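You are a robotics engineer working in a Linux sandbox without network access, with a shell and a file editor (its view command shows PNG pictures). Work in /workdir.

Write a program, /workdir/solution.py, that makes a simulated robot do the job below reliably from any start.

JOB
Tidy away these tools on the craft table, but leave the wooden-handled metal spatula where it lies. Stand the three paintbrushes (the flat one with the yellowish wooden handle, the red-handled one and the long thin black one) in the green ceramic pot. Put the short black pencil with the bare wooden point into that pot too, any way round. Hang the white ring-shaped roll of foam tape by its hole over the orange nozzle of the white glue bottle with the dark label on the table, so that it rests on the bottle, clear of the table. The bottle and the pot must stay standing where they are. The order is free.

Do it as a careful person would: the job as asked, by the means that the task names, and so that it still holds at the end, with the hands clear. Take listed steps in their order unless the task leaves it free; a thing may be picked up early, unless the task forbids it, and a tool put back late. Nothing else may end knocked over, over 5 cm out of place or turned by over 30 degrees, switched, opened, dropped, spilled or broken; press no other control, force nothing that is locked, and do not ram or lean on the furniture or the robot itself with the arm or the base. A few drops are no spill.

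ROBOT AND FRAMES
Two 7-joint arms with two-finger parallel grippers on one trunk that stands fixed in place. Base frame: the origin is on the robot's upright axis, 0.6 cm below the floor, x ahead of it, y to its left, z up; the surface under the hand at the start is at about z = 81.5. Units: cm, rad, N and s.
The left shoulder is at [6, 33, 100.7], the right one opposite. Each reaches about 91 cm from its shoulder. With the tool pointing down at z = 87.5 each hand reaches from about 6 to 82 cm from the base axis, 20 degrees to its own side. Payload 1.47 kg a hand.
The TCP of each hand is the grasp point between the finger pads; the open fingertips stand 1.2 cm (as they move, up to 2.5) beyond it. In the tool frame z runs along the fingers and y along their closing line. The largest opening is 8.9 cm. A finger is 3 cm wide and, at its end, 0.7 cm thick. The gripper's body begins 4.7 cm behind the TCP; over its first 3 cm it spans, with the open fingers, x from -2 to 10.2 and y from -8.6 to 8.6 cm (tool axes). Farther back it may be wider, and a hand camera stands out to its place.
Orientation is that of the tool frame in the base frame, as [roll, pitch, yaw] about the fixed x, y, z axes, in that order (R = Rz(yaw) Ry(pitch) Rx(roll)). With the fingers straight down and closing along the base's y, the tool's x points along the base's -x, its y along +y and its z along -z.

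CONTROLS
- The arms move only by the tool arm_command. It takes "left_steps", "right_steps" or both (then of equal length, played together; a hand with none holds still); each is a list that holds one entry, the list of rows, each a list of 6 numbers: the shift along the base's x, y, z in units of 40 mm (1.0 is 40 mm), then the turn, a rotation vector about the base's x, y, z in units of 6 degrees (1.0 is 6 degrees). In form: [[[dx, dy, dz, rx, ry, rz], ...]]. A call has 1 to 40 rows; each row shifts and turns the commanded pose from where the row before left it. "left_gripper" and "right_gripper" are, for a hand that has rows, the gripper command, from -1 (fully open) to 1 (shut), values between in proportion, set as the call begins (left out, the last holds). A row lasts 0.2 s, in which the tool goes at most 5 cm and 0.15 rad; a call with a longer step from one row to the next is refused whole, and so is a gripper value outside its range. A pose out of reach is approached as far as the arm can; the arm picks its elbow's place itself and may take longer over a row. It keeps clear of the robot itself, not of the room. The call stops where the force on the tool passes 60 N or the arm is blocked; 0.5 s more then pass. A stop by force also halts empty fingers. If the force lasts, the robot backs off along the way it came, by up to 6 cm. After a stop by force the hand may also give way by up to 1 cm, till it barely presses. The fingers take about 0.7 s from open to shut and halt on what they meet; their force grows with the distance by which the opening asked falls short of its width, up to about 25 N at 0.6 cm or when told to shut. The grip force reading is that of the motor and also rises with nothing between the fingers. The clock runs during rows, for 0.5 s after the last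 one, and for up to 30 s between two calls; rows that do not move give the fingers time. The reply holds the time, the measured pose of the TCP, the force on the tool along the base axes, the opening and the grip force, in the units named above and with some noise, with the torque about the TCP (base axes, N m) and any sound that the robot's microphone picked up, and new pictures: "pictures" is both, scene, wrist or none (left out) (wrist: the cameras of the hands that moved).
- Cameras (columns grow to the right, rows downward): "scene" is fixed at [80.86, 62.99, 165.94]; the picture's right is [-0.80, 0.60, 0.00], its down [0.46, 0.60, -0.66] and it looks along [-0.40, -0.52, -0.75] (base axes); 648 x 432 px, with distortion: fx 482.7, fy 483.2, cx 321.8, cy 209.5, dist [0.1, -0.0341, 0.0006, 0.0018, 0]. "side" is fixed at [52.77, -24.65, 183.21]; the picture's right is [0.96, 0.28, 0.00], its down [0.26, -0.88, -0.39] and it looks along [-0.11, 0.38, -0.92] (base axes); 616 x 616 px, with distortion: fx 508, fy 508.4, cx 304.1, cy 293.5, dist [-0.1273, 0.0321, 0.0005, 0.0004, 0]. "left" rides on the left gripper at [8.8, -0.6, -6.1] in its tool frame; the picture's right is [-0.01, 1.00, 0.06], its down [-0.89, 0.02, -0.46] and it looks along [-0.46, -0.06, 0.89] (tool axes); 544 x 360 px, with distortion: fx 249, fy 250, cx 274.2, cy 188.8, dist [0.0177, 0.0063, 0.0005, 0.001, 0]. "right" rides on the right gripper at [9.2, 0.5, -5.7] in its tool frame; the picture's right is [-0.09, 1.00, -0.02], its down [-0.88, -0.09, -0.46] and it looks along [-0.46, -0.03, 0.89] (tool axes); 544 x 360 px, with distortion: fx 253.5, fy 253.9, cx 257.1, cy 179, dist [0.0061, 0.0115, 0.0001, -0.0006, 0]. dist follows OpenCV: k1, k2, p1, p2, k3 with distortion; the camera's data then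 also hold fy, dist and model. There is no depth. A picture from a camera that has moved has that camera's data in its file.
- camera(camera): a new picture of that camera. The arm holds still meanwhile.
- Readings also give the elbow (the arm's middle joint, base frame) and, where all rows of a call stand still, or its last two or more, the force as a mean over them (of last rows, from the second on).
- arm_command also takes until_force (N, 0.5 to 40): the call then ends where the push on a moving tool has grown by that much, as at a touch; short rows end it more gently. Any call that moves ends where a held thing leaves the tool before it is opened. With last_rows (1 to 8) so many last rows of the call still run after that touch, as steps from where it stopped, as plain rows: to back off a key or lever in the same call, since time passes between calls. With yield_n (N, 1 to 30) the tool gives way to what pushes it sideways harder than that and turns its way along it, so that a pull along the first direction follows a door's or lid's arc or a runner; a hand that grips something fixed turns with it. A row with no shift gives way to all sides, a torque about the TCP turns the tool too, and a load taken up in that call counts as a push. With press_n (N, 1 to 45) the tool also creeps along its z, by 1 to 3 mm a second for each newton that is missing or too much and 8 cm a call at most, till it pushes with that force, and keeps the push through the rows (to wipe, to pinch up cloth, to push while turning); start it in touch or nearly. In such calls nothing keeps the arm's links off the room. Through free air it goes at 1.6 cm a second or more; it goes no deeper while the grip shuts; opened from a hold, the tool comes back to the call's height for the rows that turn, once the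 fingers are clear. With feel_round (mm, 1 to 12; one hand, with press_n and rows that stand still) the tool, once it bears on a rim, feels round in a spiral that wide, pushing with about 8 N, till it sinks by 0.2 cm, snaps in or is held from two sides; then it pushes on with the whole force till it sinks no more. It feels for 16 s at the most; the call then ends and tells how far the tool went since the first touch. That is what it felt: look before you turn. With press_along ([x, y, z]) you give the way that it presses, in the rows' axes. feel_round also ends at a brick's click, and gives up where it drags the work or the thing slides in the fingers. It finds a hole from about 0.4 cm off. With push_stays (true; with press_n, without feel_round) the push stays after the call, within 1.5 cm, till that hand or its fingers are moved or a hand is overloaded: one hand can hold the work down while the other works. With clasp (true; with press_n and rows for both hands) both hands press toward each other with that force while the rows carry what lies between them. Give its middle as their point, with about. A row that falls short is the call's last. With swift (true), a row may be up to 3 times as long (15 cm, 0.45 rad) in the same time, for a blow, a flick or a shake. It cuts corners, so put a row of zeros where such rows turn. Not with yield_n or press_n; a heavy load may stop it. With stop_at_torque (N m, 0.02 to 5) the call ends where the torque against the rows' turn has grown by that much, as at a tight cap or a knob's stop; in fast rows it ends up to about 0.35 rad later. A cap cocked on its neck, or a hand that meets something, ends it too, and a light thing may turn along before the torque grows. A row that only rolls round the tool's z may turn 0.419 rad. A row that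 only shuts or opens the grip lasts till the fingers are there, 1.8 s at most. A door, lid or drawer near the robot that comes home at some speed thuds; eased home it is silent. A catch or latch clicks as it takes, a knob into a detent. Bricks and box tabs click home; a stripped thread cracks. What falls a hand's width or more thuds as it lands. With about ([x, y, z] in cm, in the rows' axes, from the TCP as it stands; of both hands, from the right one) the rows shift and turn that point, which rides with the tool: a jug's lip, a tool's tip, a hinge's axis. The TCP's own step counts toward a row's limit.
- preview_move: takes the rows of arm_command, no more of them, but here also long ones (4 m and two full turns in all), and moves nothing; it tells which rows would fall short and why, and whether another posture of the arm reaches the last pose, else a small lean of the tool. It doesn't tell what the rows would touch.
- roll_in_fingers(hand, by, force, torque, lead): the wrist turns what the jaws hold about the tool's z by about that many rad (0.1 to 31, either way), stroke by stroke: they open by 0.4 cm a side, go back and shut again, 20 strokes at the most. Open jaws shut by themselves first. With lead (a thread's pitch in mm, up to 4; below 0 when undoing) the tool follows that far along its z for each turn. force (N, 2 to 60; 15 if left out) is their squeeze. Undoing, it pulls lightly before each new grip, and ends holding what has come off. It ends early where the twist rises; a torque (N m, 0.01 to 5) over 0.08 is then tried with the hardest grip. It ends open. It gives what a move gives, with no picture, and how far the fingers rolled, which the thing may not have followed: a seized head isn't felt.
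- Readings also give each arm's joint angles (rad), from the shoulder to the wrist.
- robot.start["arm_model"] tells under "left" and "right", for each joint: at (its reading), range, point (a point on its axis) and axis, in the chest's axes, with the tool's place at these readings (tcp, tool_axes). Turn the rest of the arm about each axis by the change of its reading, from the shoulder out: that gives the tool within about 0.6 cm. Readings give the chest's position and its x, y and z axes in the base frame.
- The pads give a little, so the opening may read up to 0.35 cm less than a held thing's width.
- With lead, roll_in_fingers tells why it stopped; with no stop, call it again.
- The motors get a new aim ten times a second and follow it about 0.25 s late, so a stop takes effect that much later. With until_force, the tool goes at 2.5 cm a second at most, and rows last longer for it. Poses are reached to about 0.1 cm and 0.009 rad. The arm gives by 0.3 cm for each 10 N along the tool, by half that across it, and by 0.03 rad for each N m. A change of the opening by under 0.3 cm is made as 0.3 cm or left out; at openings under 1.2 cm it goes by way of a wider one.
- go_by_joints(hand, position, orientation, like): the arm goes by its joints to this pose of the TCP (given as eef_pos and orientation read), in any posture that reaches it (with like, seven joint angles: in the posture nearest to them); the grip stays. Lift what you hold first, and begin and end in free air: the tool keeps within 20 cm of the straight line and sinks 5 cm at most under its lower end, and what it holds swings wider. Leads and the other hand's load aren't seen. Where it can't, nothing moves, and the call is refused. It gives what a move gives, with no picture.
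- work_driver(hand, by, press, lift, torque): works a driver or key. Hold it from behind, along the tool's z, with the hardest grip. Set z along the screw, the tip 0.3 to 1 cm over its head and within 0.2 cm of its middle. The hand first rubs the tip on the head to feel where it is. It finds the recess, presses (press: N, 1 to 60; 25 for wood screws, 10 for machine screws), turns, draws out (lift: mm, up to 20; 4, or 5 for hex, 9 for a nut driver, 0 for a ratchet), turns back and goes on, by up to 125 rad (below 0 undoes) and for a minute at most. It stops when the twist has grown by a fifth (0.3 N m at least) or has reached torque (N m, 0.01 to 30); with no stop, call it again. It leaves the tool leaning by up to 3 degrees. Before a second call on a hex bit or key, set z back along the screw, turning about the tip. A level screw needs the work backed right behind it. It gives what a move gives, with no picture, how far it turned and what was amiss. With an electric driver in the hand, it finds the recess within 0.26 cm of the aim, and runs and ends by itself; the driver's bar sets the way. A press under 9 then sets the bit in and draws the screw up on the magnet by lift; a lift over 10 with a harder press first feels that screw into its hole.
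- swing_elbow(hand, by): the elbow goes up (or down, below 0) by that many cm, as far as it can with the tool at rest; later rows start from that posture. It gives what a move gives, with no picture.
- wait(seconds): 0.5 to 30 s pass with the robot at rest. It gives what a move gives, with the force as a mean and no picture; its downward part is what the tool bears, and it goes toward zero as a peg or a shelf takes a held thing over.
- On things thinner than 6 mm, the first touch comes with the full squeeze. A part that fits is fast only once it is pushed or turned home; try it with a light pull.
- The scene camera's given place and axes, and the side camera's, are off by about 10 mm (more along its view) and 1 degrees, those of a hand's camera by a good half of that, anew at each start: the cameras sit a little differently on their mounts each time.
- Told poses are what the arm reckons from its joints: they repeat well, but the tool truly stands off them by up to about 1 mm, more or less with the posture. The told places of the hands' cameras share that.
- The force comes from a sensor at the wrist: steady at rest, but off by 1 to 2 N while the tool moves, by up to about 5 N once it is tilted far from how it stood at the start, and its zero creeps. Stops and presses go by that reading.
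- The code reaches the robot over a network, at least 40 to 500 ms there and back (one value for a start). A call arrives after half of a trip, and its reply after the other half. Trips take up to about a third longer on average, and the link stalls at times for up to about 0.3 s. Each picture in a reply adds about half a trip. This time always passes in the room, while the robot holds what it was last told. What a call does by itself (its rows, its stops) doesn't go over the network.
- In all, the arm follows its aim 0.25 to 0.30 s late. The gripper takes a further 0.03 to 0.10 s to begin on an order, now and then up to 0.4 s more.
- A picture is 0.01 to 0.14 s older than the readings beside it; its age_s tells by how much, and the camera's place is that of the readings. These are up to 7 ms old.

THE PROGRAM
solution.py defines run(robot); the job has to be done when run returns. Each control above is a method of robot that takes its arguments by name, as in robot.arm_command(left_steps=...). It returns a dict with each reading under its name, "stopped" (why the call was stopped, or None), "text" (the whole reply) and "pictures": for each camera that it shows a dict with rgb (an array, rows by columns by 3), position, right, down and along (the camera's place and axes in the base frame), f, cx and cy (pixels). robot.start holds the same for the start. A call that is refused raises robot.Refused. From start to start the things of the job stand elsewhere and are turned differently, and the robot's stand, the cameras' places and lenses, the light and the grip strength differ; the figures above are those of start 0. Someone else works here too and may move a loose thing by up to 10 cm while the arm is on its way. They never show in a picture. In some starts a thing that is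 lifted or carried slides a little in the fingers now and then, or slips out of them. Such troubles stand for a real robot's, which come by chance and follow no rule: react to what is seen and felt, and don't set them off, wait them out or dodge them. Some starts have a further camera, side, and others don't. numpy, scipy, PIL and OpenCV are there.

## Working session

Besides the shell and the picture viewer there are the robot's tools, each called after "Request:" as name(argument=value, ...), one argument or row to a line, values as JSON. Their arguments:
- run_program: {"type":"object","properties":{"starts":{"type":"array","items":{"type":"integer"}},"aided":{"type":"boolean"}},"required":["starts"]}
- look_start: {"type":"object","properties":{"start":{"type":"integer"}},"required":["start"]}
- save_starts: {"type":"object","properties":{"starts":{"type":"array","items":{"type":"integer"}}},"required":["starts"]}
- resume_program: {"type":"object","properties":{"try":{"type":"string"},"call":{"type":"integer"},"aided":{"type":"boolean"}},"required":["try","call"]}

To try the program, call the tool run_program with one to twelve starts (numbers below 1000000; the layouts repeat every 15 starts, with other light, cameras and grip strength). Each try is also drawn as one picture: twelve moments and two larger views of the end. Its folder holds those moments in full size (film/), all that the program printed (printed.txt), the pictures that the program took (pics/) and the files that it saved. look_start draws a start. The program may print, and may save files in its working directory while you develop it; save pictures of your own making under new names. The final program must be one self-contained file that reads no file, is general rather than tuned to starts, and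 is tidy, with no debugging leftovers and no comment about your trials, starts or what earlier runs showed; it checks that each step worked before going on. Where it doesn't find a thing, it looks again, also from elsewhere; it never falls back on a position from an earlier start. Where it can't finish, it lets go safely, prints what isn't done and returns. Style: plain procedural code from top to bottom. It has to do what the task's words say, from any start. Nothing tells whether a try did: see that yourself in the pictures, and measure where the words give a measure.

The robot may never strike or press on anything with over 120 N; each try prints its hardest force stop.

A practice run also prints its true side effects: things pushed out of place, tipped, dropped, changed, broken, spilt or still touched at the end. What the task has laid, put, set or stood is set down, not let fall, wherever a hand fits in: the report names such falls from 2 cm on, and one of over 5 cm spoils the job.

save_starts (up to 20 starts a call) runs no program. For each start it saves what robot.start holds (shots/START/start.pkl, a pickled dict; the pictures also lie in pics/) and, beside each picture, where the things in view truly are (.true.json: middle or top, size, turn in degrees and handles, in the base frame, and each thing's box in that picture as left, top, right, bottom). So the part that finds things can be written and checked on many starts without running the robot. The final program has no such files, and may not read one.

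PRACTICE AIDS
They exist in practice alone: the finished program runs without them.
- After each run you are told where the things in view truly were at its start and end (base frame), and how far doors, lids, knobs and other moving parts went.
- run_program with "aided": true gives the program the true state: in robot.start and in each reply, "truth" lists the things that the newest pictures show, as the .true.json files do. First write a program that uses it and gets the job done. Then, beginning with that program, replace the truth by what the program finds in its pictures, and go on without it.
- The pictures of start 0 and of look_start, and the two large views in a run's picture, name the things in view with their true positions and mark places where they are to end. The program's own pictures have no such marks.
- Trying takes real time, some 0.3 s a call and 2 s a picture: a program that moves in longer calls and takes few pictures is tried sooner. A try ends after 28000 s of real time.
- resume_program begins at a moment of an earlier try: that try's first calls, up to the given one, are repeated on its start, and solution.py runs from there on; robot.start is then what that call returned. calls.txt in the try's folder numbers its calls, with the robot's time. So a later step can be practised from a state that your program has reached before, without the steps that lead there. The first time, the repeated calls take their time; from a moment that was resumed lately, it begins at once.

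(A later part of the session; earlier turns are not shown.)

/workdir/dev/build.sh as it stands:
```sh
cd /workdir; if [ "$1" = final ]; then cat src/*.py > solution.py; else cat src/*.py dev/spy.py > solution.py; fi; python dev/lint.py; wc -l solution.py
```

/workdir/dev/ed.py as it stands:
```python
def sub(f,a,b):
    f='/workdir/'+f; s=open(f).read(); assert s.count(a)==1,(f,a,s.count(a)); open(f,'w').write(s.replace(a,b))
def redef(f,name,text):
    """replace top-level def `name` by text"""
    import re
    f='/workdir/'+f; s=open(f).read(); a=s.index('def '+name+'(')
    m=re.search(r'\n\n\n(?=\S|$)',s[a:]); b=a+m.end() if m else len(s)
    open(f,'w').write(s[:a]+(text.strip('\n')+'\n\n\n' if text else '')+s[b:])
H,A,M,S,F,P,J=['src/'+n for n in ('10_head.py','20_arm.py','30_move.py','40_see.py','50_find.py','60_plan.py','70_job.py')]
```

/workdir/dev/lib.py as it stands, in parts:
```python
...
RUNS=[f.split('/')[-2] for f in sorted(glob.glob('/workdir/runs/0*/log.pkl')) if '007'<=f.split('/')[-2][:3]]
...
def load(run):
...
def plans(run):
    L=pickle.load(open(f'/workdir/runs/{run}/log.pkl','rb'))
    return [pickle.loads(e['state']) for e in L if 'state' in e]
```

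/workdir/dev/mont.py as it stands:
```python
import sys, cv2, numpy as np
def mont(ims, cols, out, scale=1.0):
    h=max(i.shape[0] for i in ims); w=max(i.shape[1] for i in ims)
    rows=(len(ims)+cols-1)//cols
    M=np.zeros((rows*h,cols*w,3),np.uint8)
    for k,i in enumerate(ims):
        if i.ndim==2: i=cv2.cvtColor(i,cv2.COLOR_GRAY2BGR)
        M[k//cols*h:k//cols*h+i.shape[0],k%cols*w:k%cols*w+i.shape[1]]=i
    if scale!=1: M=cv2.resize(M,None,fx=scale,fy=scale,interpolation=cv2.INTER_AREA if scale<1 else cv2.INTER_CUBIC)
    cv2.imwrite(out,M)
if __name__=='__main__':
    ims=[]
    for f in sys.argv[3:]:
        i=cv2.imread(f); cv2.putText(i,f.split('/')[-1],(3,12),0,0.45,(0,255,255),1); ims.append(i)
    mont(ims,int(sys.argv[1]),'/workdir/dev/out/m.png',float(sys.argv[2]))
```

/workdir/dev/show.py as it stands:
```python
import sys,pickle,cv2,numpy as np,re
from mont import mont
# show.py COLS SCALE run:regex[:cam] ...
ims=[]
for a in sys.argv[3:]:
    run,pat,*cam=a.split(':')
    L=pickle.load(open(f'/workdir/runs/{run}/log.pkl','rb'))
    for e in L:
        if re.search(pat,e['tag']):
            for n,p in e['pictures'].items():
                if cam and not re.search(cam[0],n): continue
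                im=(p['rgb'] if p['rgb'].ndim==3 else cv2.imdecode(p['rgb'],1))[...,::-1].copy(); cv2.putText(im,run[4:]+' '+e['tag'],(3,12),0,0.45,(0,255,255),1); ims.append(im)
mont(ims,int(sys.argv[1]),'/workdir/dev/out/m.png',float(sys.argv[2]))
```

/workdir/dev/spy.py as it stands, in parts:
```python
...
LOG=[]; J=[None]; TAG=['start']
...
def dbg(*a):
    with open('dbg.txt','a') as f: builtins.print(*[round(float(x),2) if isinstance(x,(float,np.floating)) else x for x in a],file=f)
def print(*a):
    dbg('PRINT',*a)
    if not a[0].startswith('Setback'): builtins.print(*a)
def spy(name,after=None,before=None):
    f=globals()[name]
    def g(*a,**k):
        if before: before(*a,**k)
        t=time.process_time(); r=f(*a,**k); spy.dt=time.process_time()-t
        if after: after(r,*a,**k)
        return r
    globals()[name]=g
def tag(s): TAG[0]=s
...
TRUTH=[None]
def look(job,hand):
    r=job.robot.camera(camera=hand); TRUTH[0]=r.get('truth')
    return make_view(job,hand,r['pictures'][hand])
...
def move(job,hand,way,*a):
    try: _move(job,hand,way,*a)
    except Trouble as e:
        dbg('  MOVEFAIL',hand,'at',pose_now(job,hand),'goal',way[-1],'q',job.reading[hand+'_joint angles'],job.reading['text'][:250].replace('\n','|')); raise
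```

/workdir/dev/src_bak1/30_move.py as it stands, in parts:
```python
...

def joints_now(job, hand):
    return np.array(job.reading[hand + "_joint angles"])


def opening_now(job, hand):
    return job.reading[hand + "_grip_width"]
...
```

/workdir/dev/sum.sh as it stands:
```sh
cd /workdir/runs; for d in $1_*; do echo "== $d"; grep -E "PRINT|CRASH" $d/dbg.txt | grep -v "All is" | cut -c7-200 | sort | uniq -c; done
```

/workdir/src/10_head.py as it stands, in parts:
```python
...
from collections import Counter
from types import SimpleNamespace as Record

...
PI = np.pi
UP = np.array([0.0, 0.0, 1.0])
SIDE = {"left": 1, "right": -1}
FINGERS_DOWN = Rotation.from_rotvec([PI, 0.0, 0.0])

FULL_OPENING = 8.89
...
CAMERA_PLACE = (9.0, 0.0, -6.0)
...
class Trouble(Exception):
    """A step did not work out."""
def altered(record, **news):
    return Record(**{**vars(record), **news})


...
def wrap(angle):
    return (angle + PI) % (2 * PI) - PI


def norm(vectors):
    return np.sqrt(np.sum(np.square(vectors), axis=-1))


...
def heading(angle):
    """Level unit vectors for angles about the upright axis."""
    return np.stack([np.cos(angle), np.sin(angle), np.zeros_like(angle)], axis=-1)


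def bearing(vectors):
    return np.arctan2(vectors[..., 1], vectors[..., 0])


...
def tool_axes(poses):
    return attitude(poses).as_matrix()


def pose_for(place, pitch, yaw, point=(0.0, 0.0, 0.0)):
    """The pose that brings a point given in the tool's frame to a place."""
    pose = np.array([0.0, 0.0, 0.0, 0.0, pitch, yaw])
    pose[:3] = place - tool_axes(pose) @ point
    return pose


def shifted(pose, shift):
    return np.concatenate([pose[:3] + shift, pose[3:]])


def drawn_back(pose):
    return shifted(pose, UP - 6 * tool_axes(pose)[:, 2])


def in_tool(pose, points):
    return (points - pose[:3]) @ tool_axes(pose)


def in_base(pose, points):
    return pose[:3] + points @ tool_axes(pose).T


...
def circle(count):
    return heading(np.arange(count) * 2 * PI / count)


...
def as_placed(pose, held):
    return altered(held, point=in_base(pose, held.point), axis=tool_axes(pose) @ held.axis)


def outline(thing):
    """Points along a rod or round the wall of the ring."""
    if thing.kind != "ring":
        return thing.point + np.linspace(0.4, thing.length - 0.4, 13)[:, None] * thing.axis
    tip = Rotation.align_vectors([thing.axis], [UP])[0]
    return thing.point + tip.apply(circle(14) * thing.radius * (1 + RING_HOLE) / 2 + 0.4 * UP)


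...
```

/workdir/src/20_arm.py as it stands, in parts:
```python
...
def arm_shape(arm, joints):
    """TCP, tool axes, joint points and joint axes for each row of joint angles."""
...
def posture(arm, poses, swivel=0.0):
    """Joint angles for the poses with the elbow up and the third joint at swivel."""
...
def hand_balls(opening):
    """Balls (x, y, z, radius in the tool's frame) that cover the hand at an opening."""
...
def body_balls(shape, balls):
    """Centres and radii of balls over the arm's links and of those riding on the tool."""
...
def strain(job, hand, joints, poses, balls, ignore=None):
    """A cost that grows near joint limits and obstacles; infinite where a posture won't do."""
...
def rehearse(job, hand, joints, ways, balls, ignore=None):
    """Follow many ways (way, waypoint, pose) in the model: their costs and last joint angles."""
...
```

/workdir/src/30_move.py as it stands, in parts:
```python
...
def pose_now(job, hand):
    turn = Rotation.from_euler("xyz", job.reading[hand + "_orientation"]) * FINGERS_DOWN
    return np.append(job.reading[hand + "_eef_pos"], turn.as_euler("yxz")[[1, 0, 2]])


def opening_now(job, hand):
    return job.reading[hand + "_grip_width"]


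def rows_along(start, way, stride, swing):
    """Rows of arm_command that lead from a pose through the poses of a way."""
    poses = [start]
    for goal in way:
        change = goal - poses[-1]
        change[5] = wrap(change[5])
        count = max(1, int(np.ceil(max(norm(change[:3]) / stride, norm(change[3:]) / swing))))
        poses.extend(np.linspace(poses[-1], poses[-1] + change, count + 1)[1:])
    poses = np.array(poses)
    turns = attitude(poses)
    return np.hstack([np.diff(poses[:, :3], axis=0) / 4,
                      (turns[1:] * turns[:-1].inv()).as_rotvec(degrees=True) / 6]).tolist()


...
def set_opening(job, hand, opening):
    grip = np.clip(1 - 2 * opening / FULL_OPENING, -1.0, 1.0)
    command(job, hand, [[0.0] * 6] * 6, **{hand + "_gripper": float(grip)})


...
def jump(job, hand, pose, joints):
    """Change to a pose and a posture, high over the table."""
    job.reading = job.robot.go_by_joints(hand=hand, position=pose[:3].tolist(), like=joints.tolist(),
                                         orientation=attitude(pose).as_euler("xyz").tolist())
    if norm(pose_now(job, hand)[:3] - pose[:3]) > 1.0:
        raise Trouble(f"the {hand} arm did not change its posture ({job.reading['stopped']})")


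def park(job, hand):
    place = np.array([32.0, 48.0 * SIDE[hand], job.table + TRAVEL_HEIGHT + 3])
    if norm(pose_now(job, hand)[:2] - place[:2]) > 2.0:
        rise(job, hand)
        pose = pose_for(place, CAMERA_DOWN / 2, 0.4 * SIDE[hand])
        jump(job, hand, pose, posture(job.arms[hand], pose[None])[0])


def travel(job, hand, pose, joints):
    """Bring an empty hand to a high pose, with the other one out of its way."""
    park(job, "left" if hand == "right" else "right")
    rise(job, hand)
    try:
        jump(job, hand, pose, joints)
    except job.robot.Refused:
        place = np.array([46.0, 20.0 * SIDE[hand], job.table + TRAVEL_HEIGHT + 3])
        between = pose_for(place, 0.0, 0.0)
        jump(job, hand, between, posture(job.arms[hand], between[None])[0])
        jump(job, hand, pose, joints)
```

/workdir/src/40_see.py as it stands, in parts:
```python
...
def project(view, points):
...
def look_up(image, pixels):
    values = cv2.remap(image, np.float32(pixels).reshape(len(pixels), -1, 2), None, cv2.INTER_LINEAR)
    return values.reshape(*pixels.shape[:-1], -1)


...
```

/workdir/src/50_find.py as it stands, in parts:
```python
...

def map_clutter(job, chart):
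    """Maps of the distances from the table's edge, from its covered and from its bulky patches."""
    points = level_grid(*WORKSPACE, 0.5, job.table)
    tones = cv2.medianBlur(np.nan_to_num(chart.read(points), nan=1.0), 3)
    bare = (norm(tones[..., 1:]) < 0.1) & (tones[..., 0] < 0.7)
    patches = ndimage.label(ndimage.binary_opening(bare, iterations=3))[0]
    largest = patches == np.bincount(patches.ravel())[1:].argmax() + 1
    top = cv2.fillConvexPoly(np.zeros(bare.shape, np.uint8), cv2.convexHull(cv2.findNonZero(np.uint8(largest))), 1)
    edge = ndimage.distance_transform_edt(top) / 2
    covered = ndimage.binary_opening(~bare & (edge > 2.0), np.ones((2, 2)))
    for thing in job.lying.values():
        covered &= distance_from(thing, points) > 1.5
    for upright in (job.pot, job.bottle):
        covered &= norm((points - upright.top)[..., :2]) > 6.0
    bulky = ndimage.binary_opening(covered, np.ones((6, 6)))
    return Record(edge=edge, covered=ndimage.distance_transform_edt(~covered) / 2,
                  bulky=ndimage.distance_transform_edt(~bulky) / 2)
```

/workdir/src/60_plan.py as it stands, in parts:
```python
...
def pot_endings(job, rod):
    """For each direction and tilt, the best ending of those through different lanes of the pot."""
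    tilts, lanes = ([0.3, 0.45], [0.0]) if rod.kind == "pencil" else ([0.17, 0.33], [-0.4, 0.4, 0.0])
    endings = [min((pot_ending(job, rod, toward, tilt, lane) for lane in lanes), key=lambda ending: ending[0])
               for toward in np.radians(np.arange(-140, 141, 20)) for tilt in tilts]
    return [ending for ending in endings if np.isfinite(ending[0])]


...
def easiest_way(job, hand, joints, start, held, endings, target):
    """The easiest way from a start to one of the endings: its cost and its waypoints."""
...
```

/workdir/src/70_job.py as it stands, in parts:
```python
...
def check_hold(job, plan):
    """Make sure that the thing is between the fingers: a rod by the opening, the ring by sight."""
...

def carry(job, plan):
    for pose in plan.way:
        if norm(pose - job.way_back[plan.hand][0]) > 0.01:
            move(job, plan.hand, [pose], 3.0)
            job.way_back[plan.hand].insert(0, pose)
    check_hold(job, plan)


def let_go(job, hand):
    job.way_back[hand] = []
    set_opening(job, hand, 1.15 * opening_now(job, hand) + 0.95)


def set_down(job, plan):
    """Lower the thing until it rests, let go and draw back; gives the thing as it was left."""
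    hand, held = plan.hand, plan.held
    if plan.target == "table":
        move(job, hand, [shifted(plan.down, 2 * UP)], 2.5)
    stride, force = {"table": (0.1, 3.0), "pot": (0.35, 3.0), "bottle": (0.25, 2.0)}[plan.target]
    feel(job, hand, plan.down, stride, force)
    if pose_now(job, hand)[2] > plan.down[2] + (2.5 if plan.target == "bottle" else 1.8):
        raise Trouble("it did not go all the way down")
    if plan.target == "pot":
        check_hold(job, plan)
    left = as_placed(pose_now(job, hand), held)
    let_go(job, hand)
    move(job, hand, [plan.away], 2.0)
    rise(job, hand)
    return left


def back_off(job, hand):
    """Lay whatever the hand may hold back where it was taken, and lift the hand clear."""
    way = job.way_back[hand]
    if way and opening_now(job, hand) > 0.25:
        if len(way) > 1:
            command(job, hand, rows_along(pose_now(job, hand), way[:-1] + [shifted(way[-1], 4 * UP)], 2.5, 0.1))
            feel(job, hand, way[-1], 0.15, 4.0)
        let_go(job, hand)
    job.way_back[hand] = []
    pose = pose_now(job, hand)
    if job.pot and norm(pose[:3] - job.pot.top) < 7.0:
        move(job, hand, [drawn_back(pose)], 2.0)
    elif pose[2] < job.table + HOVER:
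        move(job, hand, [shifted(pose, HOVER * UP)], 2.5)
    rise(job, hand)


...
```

View /workdir/dev/out/m.png

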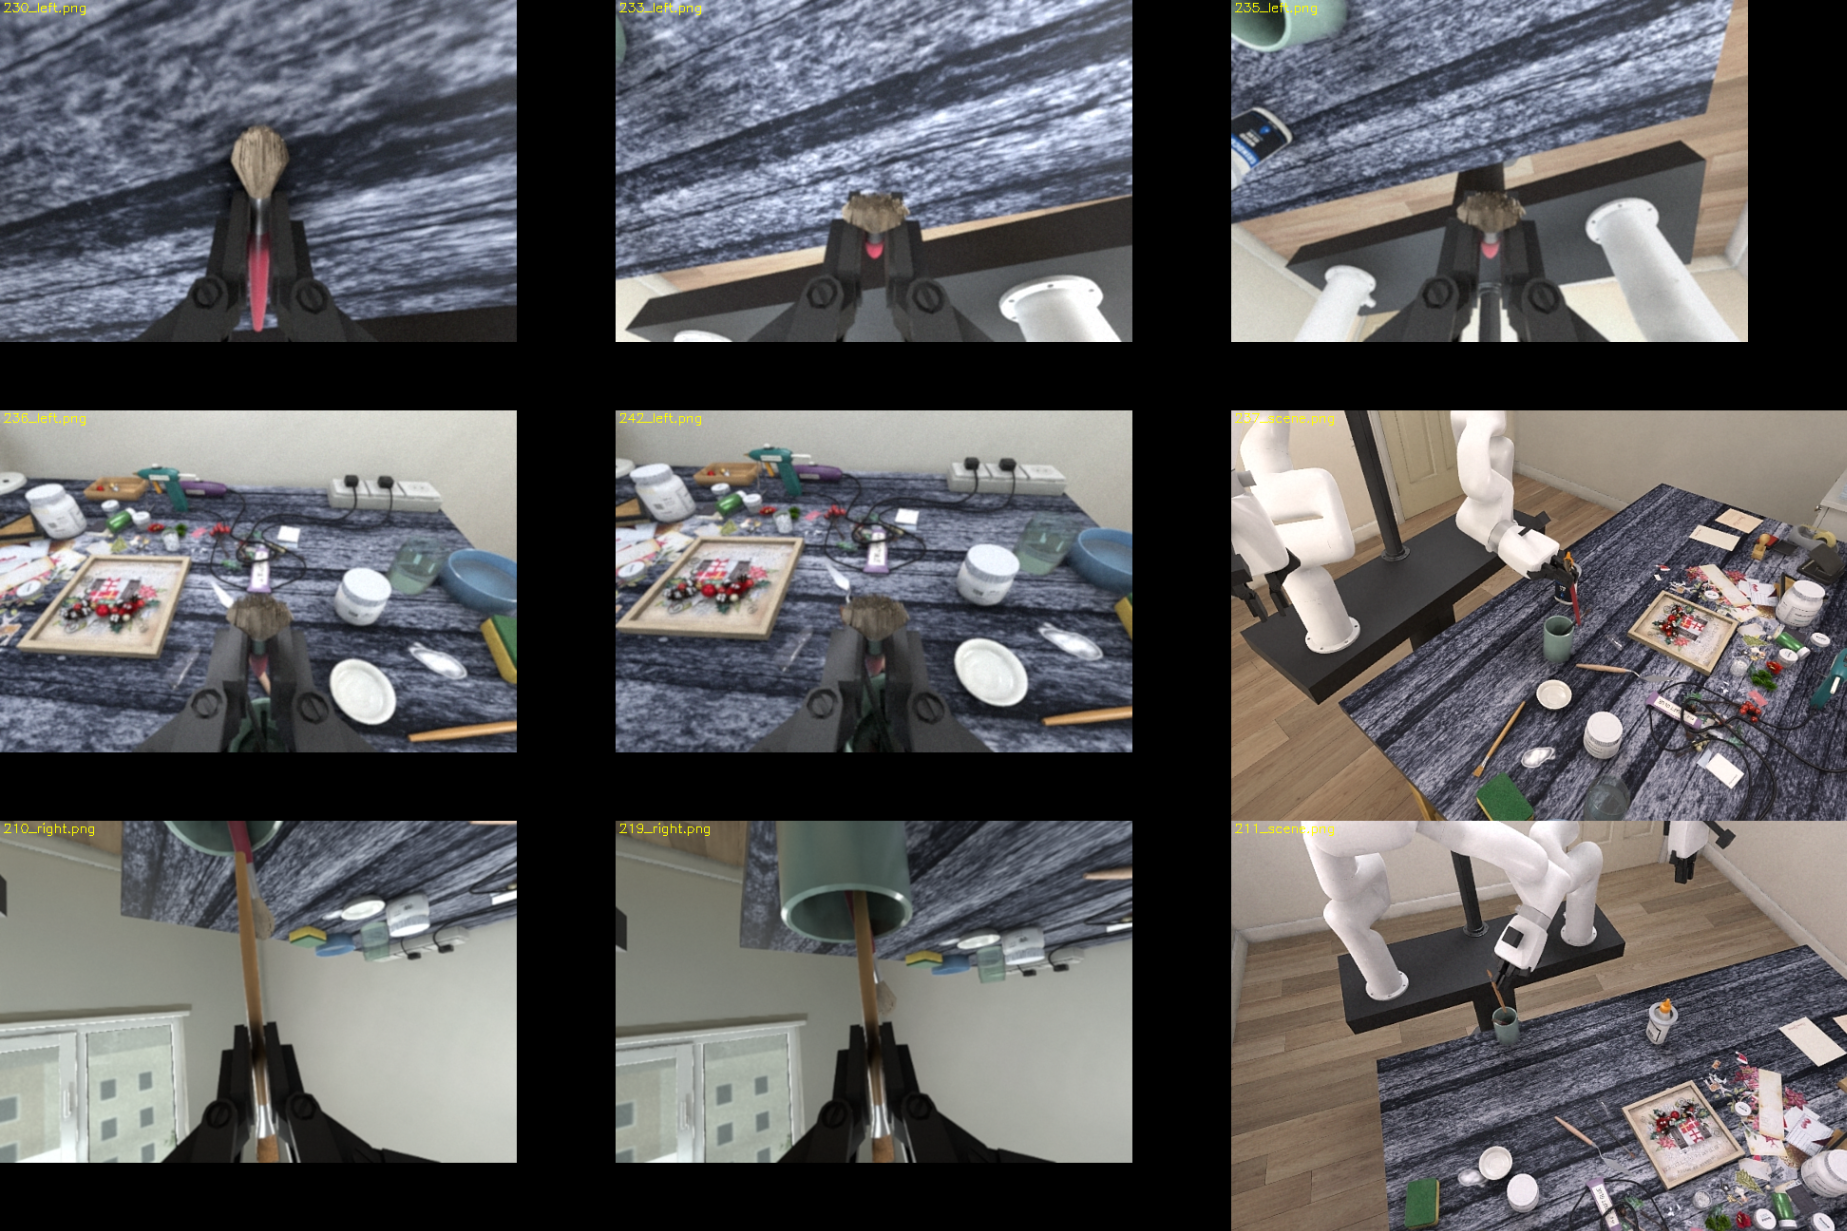

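```bash
cd /workdir
cd dev && cat sim.py | head -60; cat > v32.py <<'E'
from lib import *
import sys
res=[]
for run in [r for r in RUNS if r[:3]>='016']:
  for job,t,p in plans(run):
    if not p or p.target!='pot': continue
    hand='left' if p.hand=='right' else 'right'
    job.least_room=0.5
    q=rehearse(job,p.hand,p.hover_joints,[p.way],hand_balls(1))[1]
    C,R=body_balls(arm_shape(job.arms[p.hand],q),hand_balls(1))
    toward=bearing(as_placed(p.way[-1],p.held).axis)
    sides=SIDE[hand]*np.radians(np.arange(15,181,15))
    posts=np.array([pose_for(job.pot.top+float(sys.argv[1])*heading(s)+float(sys.argv[2])*UP,float(sys.argv[3]),s,CAMERA_PLACE) for s in sides])
    joints=posture(job.arms[hand],posts)
    c,r=body_balls(arm_shape(job.arms[hand],joints),hand_balls(8.8))
    gap=(norm(c[:,:,None]-C[0])-r[:,None]-R).min(axis=(1,2))
    costs=strain(job,hand,joints,posts,hand_balls(8.8))+3*np.abs(np.abs(wrap(sides-toward))-1.4)+np.maximum(8-gap,0)
    b=costs.argmin(); res.append((round(costs[b],1),run[9:],t.kind,hand,int(np.degrees(toward)),int(round(np.degrees(sides[b]))),int(np.degrees(abs(wrap(sides[b]-toward)))),round(gap[b],1),int(np.isfinite(costs).sum())))
print(len(res))
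for r in sorted(res)[-14:]: print(*r)
E
python3 v32.py 33 24 0.8
```

```text
from lib import *
import copy
c='out/layouts.pkl'
if not os.path.exists(c):
    L=[]
    for r in [r for r in RUNS if r[:3] in('009','010') and r!='009_start102']:
        job,views=load(r); T=job.survey[0].truth
        T={t['name']:t for t in pickle.load(open(f'/workdir/runs/{r}/log.pkl','rb'))[0]['truth']}; T={**job.survey[-1].truth,**T}
        true_targets(job,T); job.placed={}; job.lying={k:true_thing(job.survey[-1].truth,k) for k in TNAMES}
        job.maps=map_clutter(job,table_map(job,job.survey,*WORKSPACE)); job.survey=None; job.lying={k:true_thing(T,k) for k in TNAMES}
        job.arms={h:arm_model(job.reading,h) for h in SIDE}; job.name=r[-3:]; L.append(job)
    pickle.dump(L,open(c,'wb'))
L=pickle.load(open(c,'rb'))
def shove(job,t,rng):
    for _ in range(50):
        d=rng.uniform(2,9)*heading(rng.uniform(-PI,PI)); n=altered(t,point=t.point+d)
        if t.kind!='ring':
            m=n.point+n.axis*n.length/2; n.axis=heading(bearing(n.axis)+rng.normal(0,.3)); n.point=m-n.axis*n.length/2
        o=outline(n)
        if min(bare_margin(job,o).min(),room_around(job,o).min())>1.5 and map_distance(job.maps.edge,o.mean(0))>3: return n
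    return t
def sim(seed):
    rng=np.random.default_rng(seed); job=copy.deepcopy(L[seed%15]); job.setbacks=Counter(); job.tried_grasps=[]; out=[]; moved=set(); t0=time.time()
    while job.lying:
        k=min([k for k in NAMES if k in job.lying],key=lambda k:turn_of(job,k)); t=job.lying.pop(k)
        if seed>=15 and k not in moved and rng.random()<0.6: t=shove(job,t,rng)
        moved.add(k)
        for job.least_room in (0.5,0.15):
            p=ring_plan(job,t) if k=='ring' else rod_plan(job,t)
            if p: break
        if not p or job.setbacks[k]>1.5: out.append(k+':FAIL'); pickle.dump((job,t),open(f'out/fail_{seed}_{k}.pkl','wb')); continue
        out.append(f"{k[:3]}{'>T' if p.target=='table' else ''}{'W' if k=='ring' and p.held.loose<5 else ''}{'!' if job.least_room<.5 else ''} {p.cost:.0f}/{p.total:.0f}")
        left=as_placed(p.down,p.held)
        if p.target=='table': job.lying[k]=altered(left,point=left.point+0.3*UP); job.setbacks[k]+=.5; continue
        if k!='ring':
            b=bearing(left.axis)+rng.normal(0,.3 if rng.random()<.9 else 1.2); r=job.pot.inner-t.width/2
            left.point=np.append(job.pot.top[:2],job.table+.6)-r*heading(b)*rng.uniform(.6,1); left.axis=unit(job.pot.top+r*heading(b)-left.point)
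        job.placed[k]=left
    print(seed,job.name,' | '.join(out),round(time.time()-t0),flush=True)
if __name__=='__main__':
    for s in range(int(sys.argv[1]),int(sys.argv[2])): sim(s)
147
1.8 126 red right 40 -75 115 9.3 7
1.8 152 pencil left -40 75 115 13.0 8
2.1 126 flat left -60 60 120 14.1 7
2.1 148 fine left -59 60 119 9.7 6
2.1 148 flat left -60 60 120 8.9 6
2.1 148 flat left -60 60 120 11.7 5
2.1 148 red left -60 60 120 11.7 6
2.1 151 flat right 59 -60 119 9.2 7
2.6 129 fine right 39 -90 129 11.7 7
2.6 129 pencil right 40 -90 130 8.2 7
2.6 144 fine right 39 -90 129 11.7 7
2.6 144 pencil right 40 -90 130 8.2 7
2.9 130 flat right 59 -75 135 12.1 7
11.3 144 red right 59 -90 149 0.4 7
```

```bash
cd /workdir/dev && python3 v32.py 40 24 0.8 | tail -5; python3 v32.py 36 24 0.55 | tail -5;  python3 v32.py 36 24 0.3 | tail -5
```

```text
2.9 134 pencil left 80 105 24 25.6 5
2.9 149 pencil left 80 105 25 25.5 5
2.9 151 fine left 99 75 24 26.0 5
2.9 151 red left 100 75 24 25.4 5
7.8 144 red right 59 -90 149 3.8 6
2.6 129 pencil right 40 -90 130 9.6 7
2.6 144 fine right 39 -90 129 11.8 7
2.6 144 pencil right 40 -90 130 9.5 7
2.9 130 flat right 59 -75 135 14.1 7
10.2 144 red right 59 -90 149 1.4 7
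2.6 129 pencil right 40 -75 115 14.1 8
2.6 144 fine right 39 -90 129 11.1 8
2.6 144 pencil right 40 -90 130 9.8 8
2.9 130 flat right 59 -75 135 14.5 8
5.3 144 red right 59 -75 135 6.3 8
```

```bash
cd /workdir/dev && python3 - <<'E'
from ed import *
sub(H,'''FINGERS_DOWN =''','''OTHER = {"left": "right", "right": "left"}
FINGERS_DOWN =''')
sub(H,'''def drawn_back(pose):
    return shifted(pose, UP - 6 * tool_axes(pose)[:, 2])''','''def drawn_back(pose, distance=6.0):
    return shifted(pose, UP - distance * tool_axes(pose)[:, 2])''')
sub(M,'''park(job, "left" if hand == "right" else "right")''','''park(job, OTHER[hand])''')
sub(M,'''def rows_along(''','''def joints_now(job, hand):
    return np.array(job.reading[hand + "_joint angles"])


def rows_along(''')
sub(F,'''def map_clutter(''','''def find_held(held, poses, views):
    """How a rod sits in the fingers, from what changes between two side views as the hand steps."""
    change = np.abs(views[0].tones - views[1].tones)[..., :3]
    change = np.tanh(norm(change * np.float32([4, 8, 8]))) - 0.4
    pinch = held.point + (([0.0, 0.0, 2.0] - held.point) @ held.axis) * held.axis
    turns, shifts = np.mgrid[-0.9:0.91:0.015, -0.6:0.61:0.15].reshape(2, -1)
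    axes = Rotation.from_rotvec(turns[:, None] * [0.0, 1.0, 0.0]).apply(held.axis)
    roots = pinch + shifts[:, None] * np.cross(axes, [0.0, 1.0, 0.0])
    lines = roots[:, None] - np.arange(2.5, held.length, 0.2)[:, None] * axes[:, None]
    shown = sum(look_up(change, project(views[0], in_base(pose, lines)))[..., 0] for pose in poses)
    lengths = np.cumsum(shown, axis=1) / 6 - 0.5 * np.abs(shifts)[:, None]
    best, end = np.unravel_index(lengths.argmax(), lengths.shape)
    return altered(held, point=lines[best, end], axis=axes[best], likeness=lengths.max() / (0.2 * end + 0.2))


def map_clutter(''')
open('/workdir/'+P,'a').write('''def side_posts(job, hand, toward, other_joints):
    """Poses and joint angles, the best first, for a side view of a rod that leans over the pot."""
    sides, distances = np.mgrid[0.25:PI:0.25, 34:42:7].reshape(2, -1) * [[SIDE[hand]], [1]]
    posts = np.array([pose_for(job.pot.top + distance * heading(side) + 24 * UP, 0.4, side, CAMERA_PLACE)
                      for side, distance in zip(sides, distances)])
    joints, balls = posture(job.arms[hand], posts), hand_balls(FULL_OPENING)
    own, radii = body_balls(arm_shape(job.arms[hand], joints), balls)
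    other = body_balls(arm_shape(job.arms[OTHER[hand]], other_joints[None]), balls)[0]
    gaps = (norm(own[:, :, None] - other) - radii[:, None] - radii).min(axis=(1, 2))
    costs = strain(job, hand, joints, posts, balls) + np.maximum(8 - gaps, 0) + 0.1 * distances
    costs += 3 * np.abs(np.abs(wrap(sides - toward)) - 1.4)
    return [(posts[row], joints[row]) for row in np.argsort(costs) if np.isfinite(costs[row])]


''')
redef(J,'carry','''def carry(job, plan):
    for pose in plan.way:
        if norm(pose - job.way_back[plan.hand][0]) > 0.01:
            move(job, plan.hand, [pose], 3.0)
            job.way_back[plan.hand].insert(0, pose)
    check_hold(job, plan)


def come_to_watch(job, hand, rod):
    if opening_now(job, hand) < FULL_OPENING - 0.5:
        set_opening(job, hand, FULL_OPENING)
    for post, joints in side_posts(job, hand, bearing(rod.axis), joints_now(job, OTHER[hand])):
        with suppress(job.robot.Refused):
            return jump(job, hand, post, joints)
    raise Trouble("the other hand gets no view of it")


def seat_seen(job, plan):
    """The rod over the pot as it sits in the fingers, seen from the side by the other hand."""
    watcher, poses, views = OTHER[plan.hand], [], []
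    move(job, plan.hand, [drawn_back(plan.way[-1], 2.5)])
    come_to_watch(job, watcher, as_placed(plan.down, plan.held))
    for pose in (None, plan.way[-1]):
        if pose is not None:
            move(job, plan.hand, [pose])
        views.append(look(job, watcher))
        poses.append(pose_now(job, plan.hand))
    park(job, watcher)
    return find_held(plan.held, poses, views)


def aim(job, plan):
    """A rod may have slid or swung in the fingers: set it over the pot as it truly sits."""
    for _ in range(3):
        held = seat_seen(job, plan)
        if held.likeness < 0.3:
            raise Trouble("it cannot be made out in the fingers")
        if norm(held.point - plan.held.point) < 0.8:
            return
        plan.held = held
        cost, way = easiest_way(job, plan.hand, joints_now(job, plan.hand), plan.way[-1], held,
                                pot_endings(job, held), "pot")
        if not np.isfinite(cost):
            break
        *plan.way, plan.down, plan.away = way
        carry(job, plan)
    raise Trouble("it has shifted in the fingers")
''')
sub(J,'''    carry(job, plan)
    left =''','''    carry(job, plan)
    if plan.target == "pot":
        aim(job, plan)
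    left =''')
sub(J,'''        if len(way) > 1:
''','''        if len(way) > 1:
            park(job, OTHER[hand])
''')
sub(H,'from types import','from contextlib import suppress\nfrom types import')
open('spy.py','a').write('''spy('seat_seen',None,lambda job,p:tag(p.held.kind+' side'))
def _held(r,held,poses,views):
    LOG.append(dict(tag='held '+held.kind,pictures={},truth=None,held=pickle.dumps((held,poses))))
    N={'flat':'flat paintbrush','red':'soft dusting brush','fine':'fine paintbrush','pencil':'black pencil'}[held.kind]
    t=[t for t in TRUTH[0] or [] if t['name']==N]; c=outline(r).mean(0)
    dbg('  SEAT',held.kind,r.likeness,'tip',r.point-held.point,'turn',float(np.degrees(np.cross(held.axis,r.axis)[1])),'err',t and c-in_tool(poses[1],np.array(t[0]['centre'])))
spy('find_held',_held)
spy('set_down',None,lambda job,p:tag(p.held.kind+' set'))
''')
E
cd .. && sh dev/build.sh
```

```text
1527 solution.py
```

Request:
run_program(
  starts=[154,120],
  aided=true,
)

```text
start 154: the program ran to its end; ended at 1074 s after 522 calls; force stops 0; side effects: none; picture: runs/026_start154/film.png
truly, at the start (base frame, cm): paste spatula middle [72.7, -0.8, 75.7], turned -152.0 degrees; flat paintbrush middle [59.2, -30.4, 75.4], turned -82.0 degrees; brush pot middle [55.5, -4.8, 79.6], turned -22.0 degrees; soft dusting brush middle [37.4, -19.1, 75.5], turned -22.0 degrees; fine paintbrush middle [70.7, 4.9, 75.3], turned 18.0 degrees; black pencil middle [36.7, 8.8, 75.3], turned -172.0 degrees; foam tape roll middle [37.5, -2.8, 75.4], turned -179.0 degrees; glue bottle middle [46.3, 13.0, 83.0], turned 4.0 degrees; small sorting dish middle [62.7, -16.7, 76.2], turned -82.0 degrees
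truly, at the end (base frame, cm): paste spatula middle [72.7, -0.8, 75.7], turned -152.0 degrees; flat paintbrush middle [57.5, -3.8, 83.7], turned 0.0 degrees; brush pot middle [55.5, -4.8, 79.6], turned -22.0 degrees; soft dusting brush middle [57.0, -5.2, 82.8], turned 1.0 degrees; fine paintbrush middle [57.2, -6.1, 83.5], turned 15.0 degrees; black pencil middle [55.4, -4.5, 78.9], turned 178.0 degrees; foam tape roll middle [46.4, 13.1, 85.3], turned -147.0 degrees; glue bottle middle [46.3, 13.0, 83.0], turned 4.0 degrees
All is put away.

start 120: the program ran to its end; ended at 581 s after 341 calls; force stops 0; side effects: none; picture: runs/026_start120/film.png
truly, at the start (base frame, cm): paste spatula middle [74.7, 19.0, 82.3], turned -140.0 degrees; flat paintbrush middle [38.5, -9.3, 81.9], turned 84.0 degrees; brush pot middle [57.5, -11.4, 86.4], turned 96.0 degrees; soft dusting brush middle [67.4, -13.7, 82.0], turned 102.0 degrees; fine paintbrush middle [71.4, 24.5, 81.8], turned 30.0 degrees; black pencil middle [54.6, 9.4, 81.8], turned -113.0 degrees; foam tape roll middle [47.6, 17.5, 81.9], turned 48.0 degrees; glue bottle middle [49.9, 43.0, 90.0], turned -149.0 degrees
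truly, at the end (base frame, cm): paste spatula middle [74.7, 19.0, 82.3], turned -140.0 degrees; flat paintbrush middle [59.7, -10.7, 90.6], turned 2.0 degrees; brush pot middle [57.5, -11.4, 86.4], turned 96.0 degrees; soft dusting brush middle [59.1, -12.2, 89.9], turned 2.0 degrees; fine paintbrush middle [59.3, -9.9, 90.3], turned 1.0 degrees; black pencil middle [57.4, -11.6, 85.7], turned 179.0 degrees; foam tape roll middle [50.1, 43.0, 92.4], turned 49.0 degrees; glue bottle middle [50.0, 43.0, 90.0], turned -149.0 degrees; paper hat cutout middle [53.4, 64.0, 81.6], turned 142.0 degrees; fox card middle [57.3, 60.2, 81.5], turned -34.0 degrees
All is put away.
```

```bash
cd /workdir && sh dev/sum.sh 026; grep -hE "SEAT|CRASH|MOVEFAIL" runs/026*/dbg.txt; cd dev; python3 show.py 4 0.8 "026_start154:side" "026_start120:side"
```

```text
== 026_start120
      1 Setback with the red brush: it has shifted in the fingers.
== 026_start154
      2 Setback with the thin black brush: it has shifted in the fingers.
      1 Setback with the thin black brush: it is no longer where it was.
      1 Setback with the thin black brush: it slipped out of the fingers.
  SEAT pencil 0.91 tip [0.07 0.   0.13] turn 0.86 err [-0.01 -0.05 -0.01]
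  SEAT red 0.77 tip [  5.28   0.   -11.72] turn -43.23 err [-0.35 -0.01 -7.44]
  SEAT red 0.98 tip [-0.42  0.    0.17] turn 0.86 err [-0.51  0.01 -0.08]
  SEAT flat 0.95 tip [-1.02 -0.   -0.  ] turn -0.0 err [-0.94 -0.02 -0.09]
  SEAT flat 0.98 tip [0.4  0.   0.19] turn 0.86 err [-0.57  0.05 -0.01]
  SEAT fine 0.96 tip [-0.05 -0.    0.19] turn 0.86 err [-0.04 -0.02 -0.05]
  SEAT pencil 0.91 tip [0.28 0.   0.24] turn 1.72 err [0.16 0.02 0.01]
  SEAT fine 0.83 tip [  3.96   0.   -11.6 ] turn -44.34 err [-0.79 -0.1  -6.04]
  SEAT fine 0.73 tip [  6.28   0.   -11.47] turn -44.88 err [ 1.36  0.12 -5.78]
  MOVEFAIL left at [71.67  6.04 97.88  0.   -0.5   0.32] goal [ 70.76   6.54 108.78   0.    -0.5    0.32] q [0.412, 0.59, 0.098, 1.33, -0.52, 0.929, 1.061] t: 572.5|left_eef_pos: [71.67, 6.04, 97.88]|left_orientation: [-3.14, -0.499, 0.321]|left_wrist_force: [-0.3, -0.2, -0.1]|left_moment: [0.04, -0.04, 0.02]|left_grip_width: 0.0|left_gripper_force: 22.6|left_joint angles: [0.412, 0.59, 0.098, 1.33, -0.
  SEAT red 0.98 tip [-0.39  0.    0.18] turn 0.86 err [-0.5   0.   -0.05]
  SEAT flat 0.98 tip [-0.38  0.    0.1 ] turn 0.86 err [-0.41 -0.09 -0.25]
  SEAT fine 0.89 tip [-0.19  0.    0.15] turn 0.86 err [-0.22 -0.01 -0.19]
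```

View /workdir/dev/out/m.png

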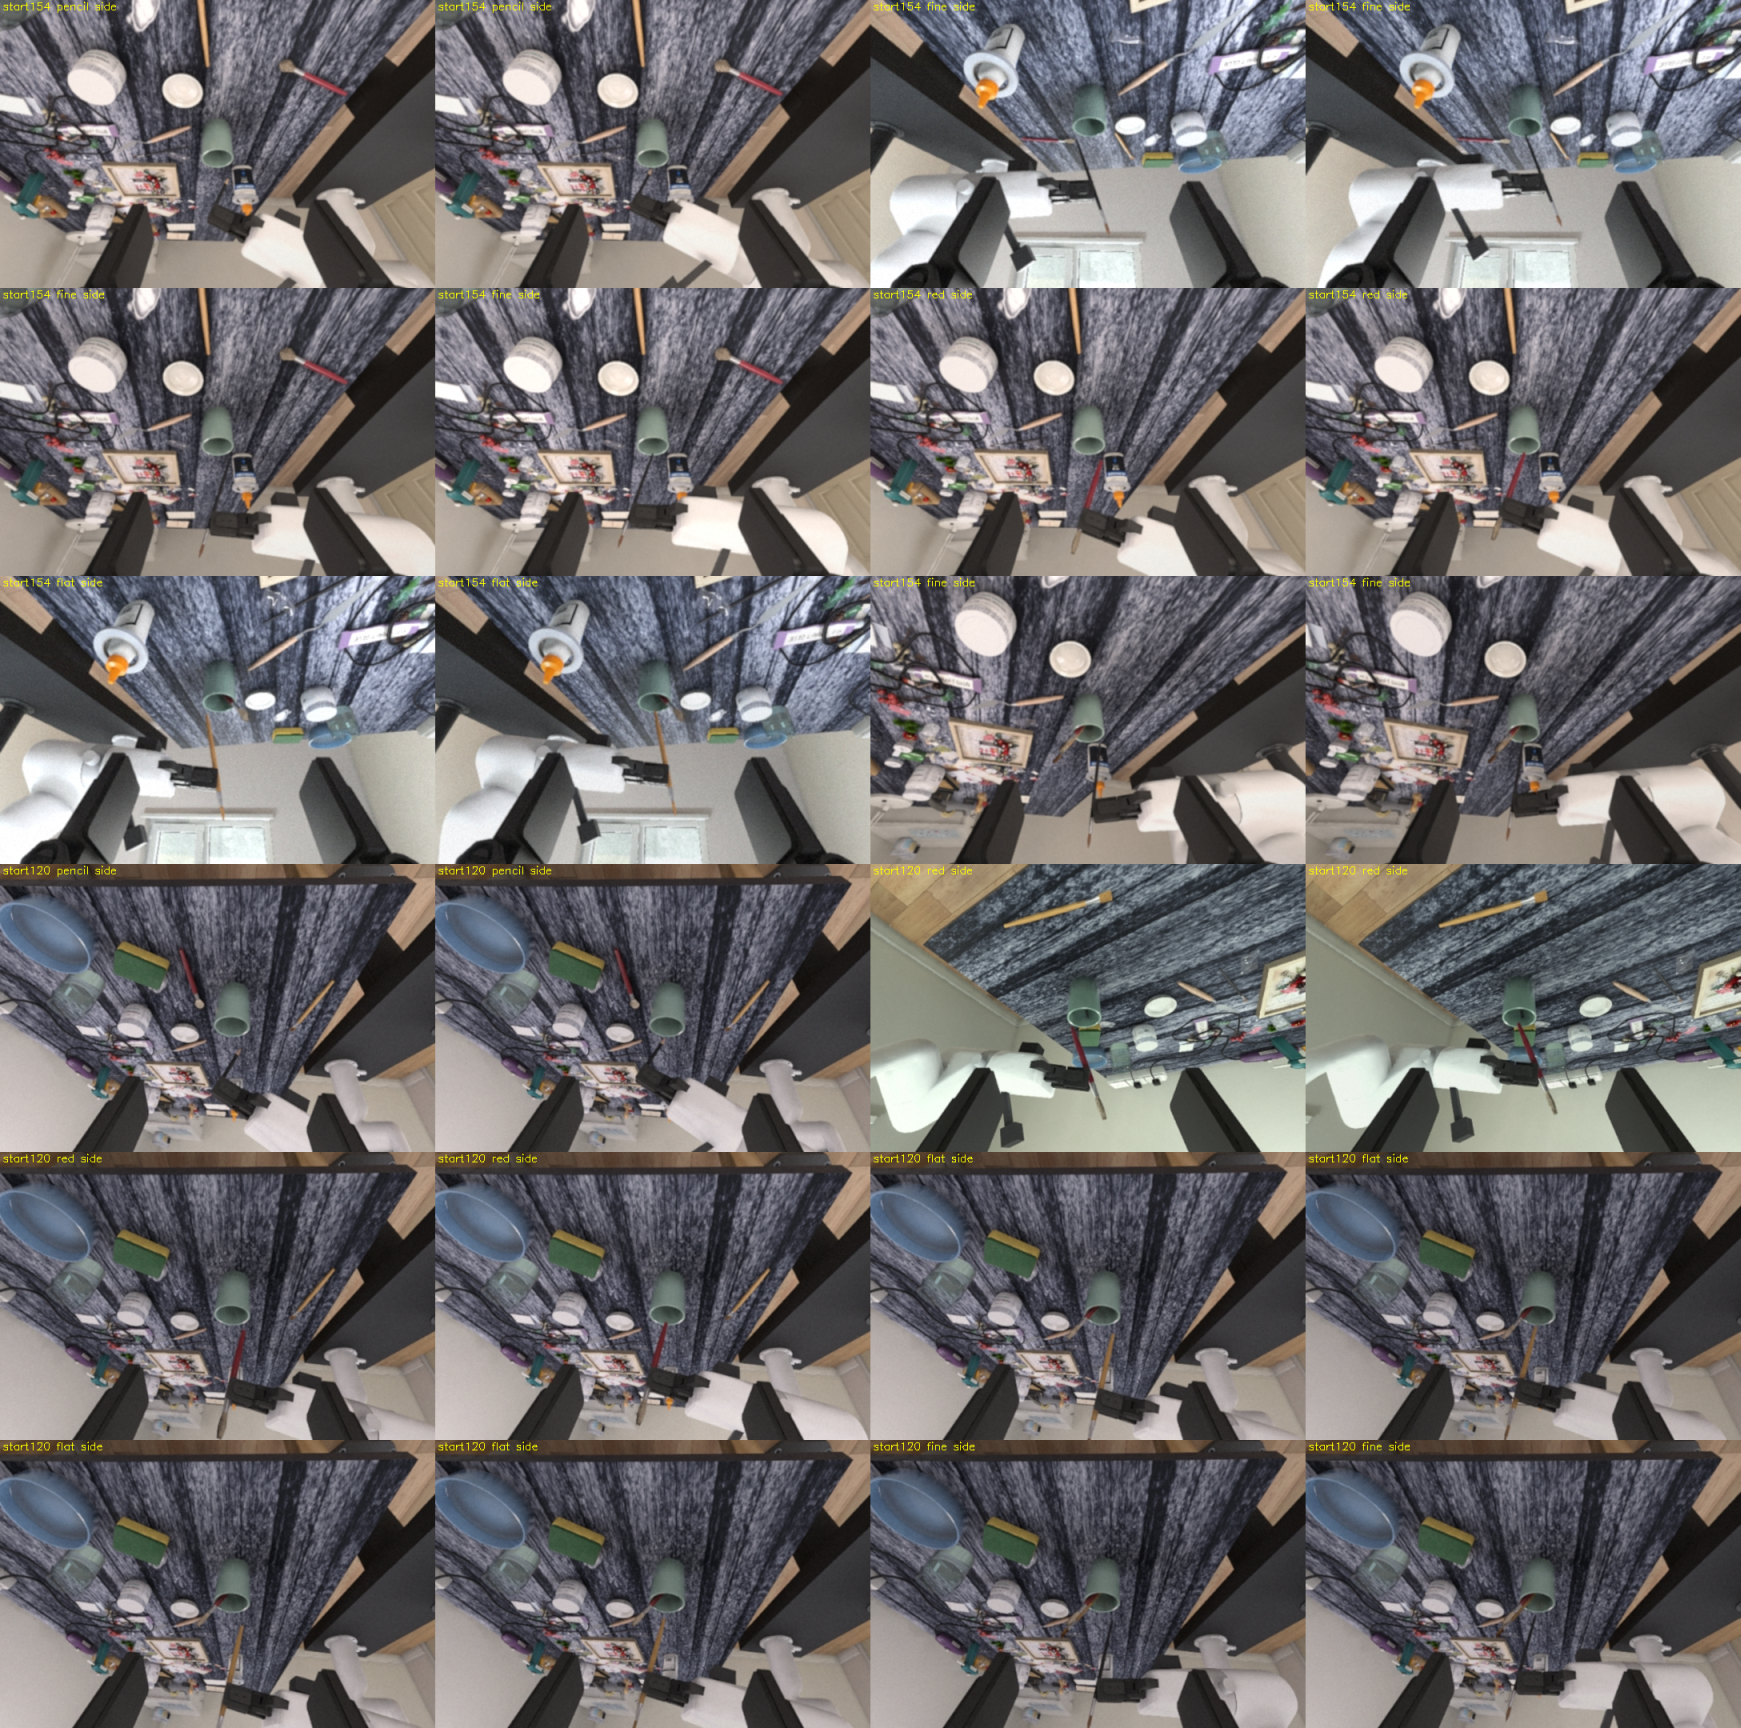

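```bash
cd /workdir/dev && cat > v33.py <<'E'
from lib import *
import sys
def side_cases(prefixes):
    out=[]
    for run in [r for r in RUNS if r[:3] in prefixes]:
        c=f'out/side_{run}.pkl'
        if not os.path.exists(c):
            job,views=load(run); L=pickle.load(open(f'/workdir/runs/{run}/log.pkl','rb'))
            vs=[v for v in views if v.tag.endswith('side')]; hs=[pickle.loads(e['held']) for e in L if 'held' in e]
            pickle.dump([(run,*h,vs[2*i:2*i+2]) for i,h in enumerate(hs)] if len(vs)==2*len(hs) else [],open(c,'wb'))
        out+=pickle.load(open(c,'rb'))
    return out
if __name__=='__main__':
    ims=[]
    for run,held,poses,views in side_cases(sys.argv[1:]):
        d=(views[0].tones-views[1].tones)[...,:3]
        print(run,held.kind,np.median(d,axis=(0,1)),np.median(np.abs(d),axis=(0,1)).round(3).tolist())
        im=cv2.cvtColor(np.uint8(255*np.tanh(norm(d*np.float32([4,8,8])))),cv2.COLOR_GRAY2BGR)
        r=find_held(held,poses,views)
        for p in poses:
            for h,col in((held,(0,255,0)),(r,(0,0,255))):
                cv2.circle(im,tuple(map(int,project(views[0],in_base(p,h.point)))),2,col,-1)
        ims.append(im[110:340,160:390])
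    mont(ims,5,'/workdir/dev/out/m.png',1.3)
E
python3 v33.py 026
```

```text
026_start120 82.3 81.5 81.5 6.9 21
026_start154 80.2 74.98 75.0 7.9 21
026_start120 pencil [0.03 0.   0.  ] [0.03200000151991844, 0.006000000052154064, 0.007000000216066837]
026_start120 red [0.03 0.   0.  ] [0.03099999949336052, 0.004000000189989805, 0.004000000189989805]
026_start120 red [-0.05  0.    0.  ] [0.05299999937415123, 0.007000000216066837, 0.007000000216066837]
026_start120 flat [0.07 0.   0.  ] [0.06700000166893005, 0.007000000216066837, 0.007000000216066837]
026_start120 flat [0.02 0.   0.  ] [0.026000000536441803, 0.007000000216066837, 0.007000000216066837]
026_start120 fine [-0.02  0.    0.  ] [0.024000000208616257, 0.007000000216066837, 0.00800000037997961]
026_start154 pencil [0. 0. 0.] [0.00800000037997961, 0.004999999888241291, 0.004999999888241291]
026_start154 fine [0.01 0.   0.  ] [0.023000000044703484, 0.006000000052154064, 0.006000000052154064]
026_start154 fine [-0.06  0.    0.  ] [0.06400000303983688, 0.004999999888241291, 0.004999999888241291]
026_start154 red [0.01 0.   0.  ] [0.01600000075995922, 0.004999999888241291, 0.004999999888241291]
026_start154 flat [0.06 0.   0.  ] [0.05999999865889549, 0.006000000052154064, 0.006000000052154064]
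026_start154 fine [0.05 0.   0.  ] [0.05400000140070915, 0.004999999888241291, 0.004999999888241291]
```

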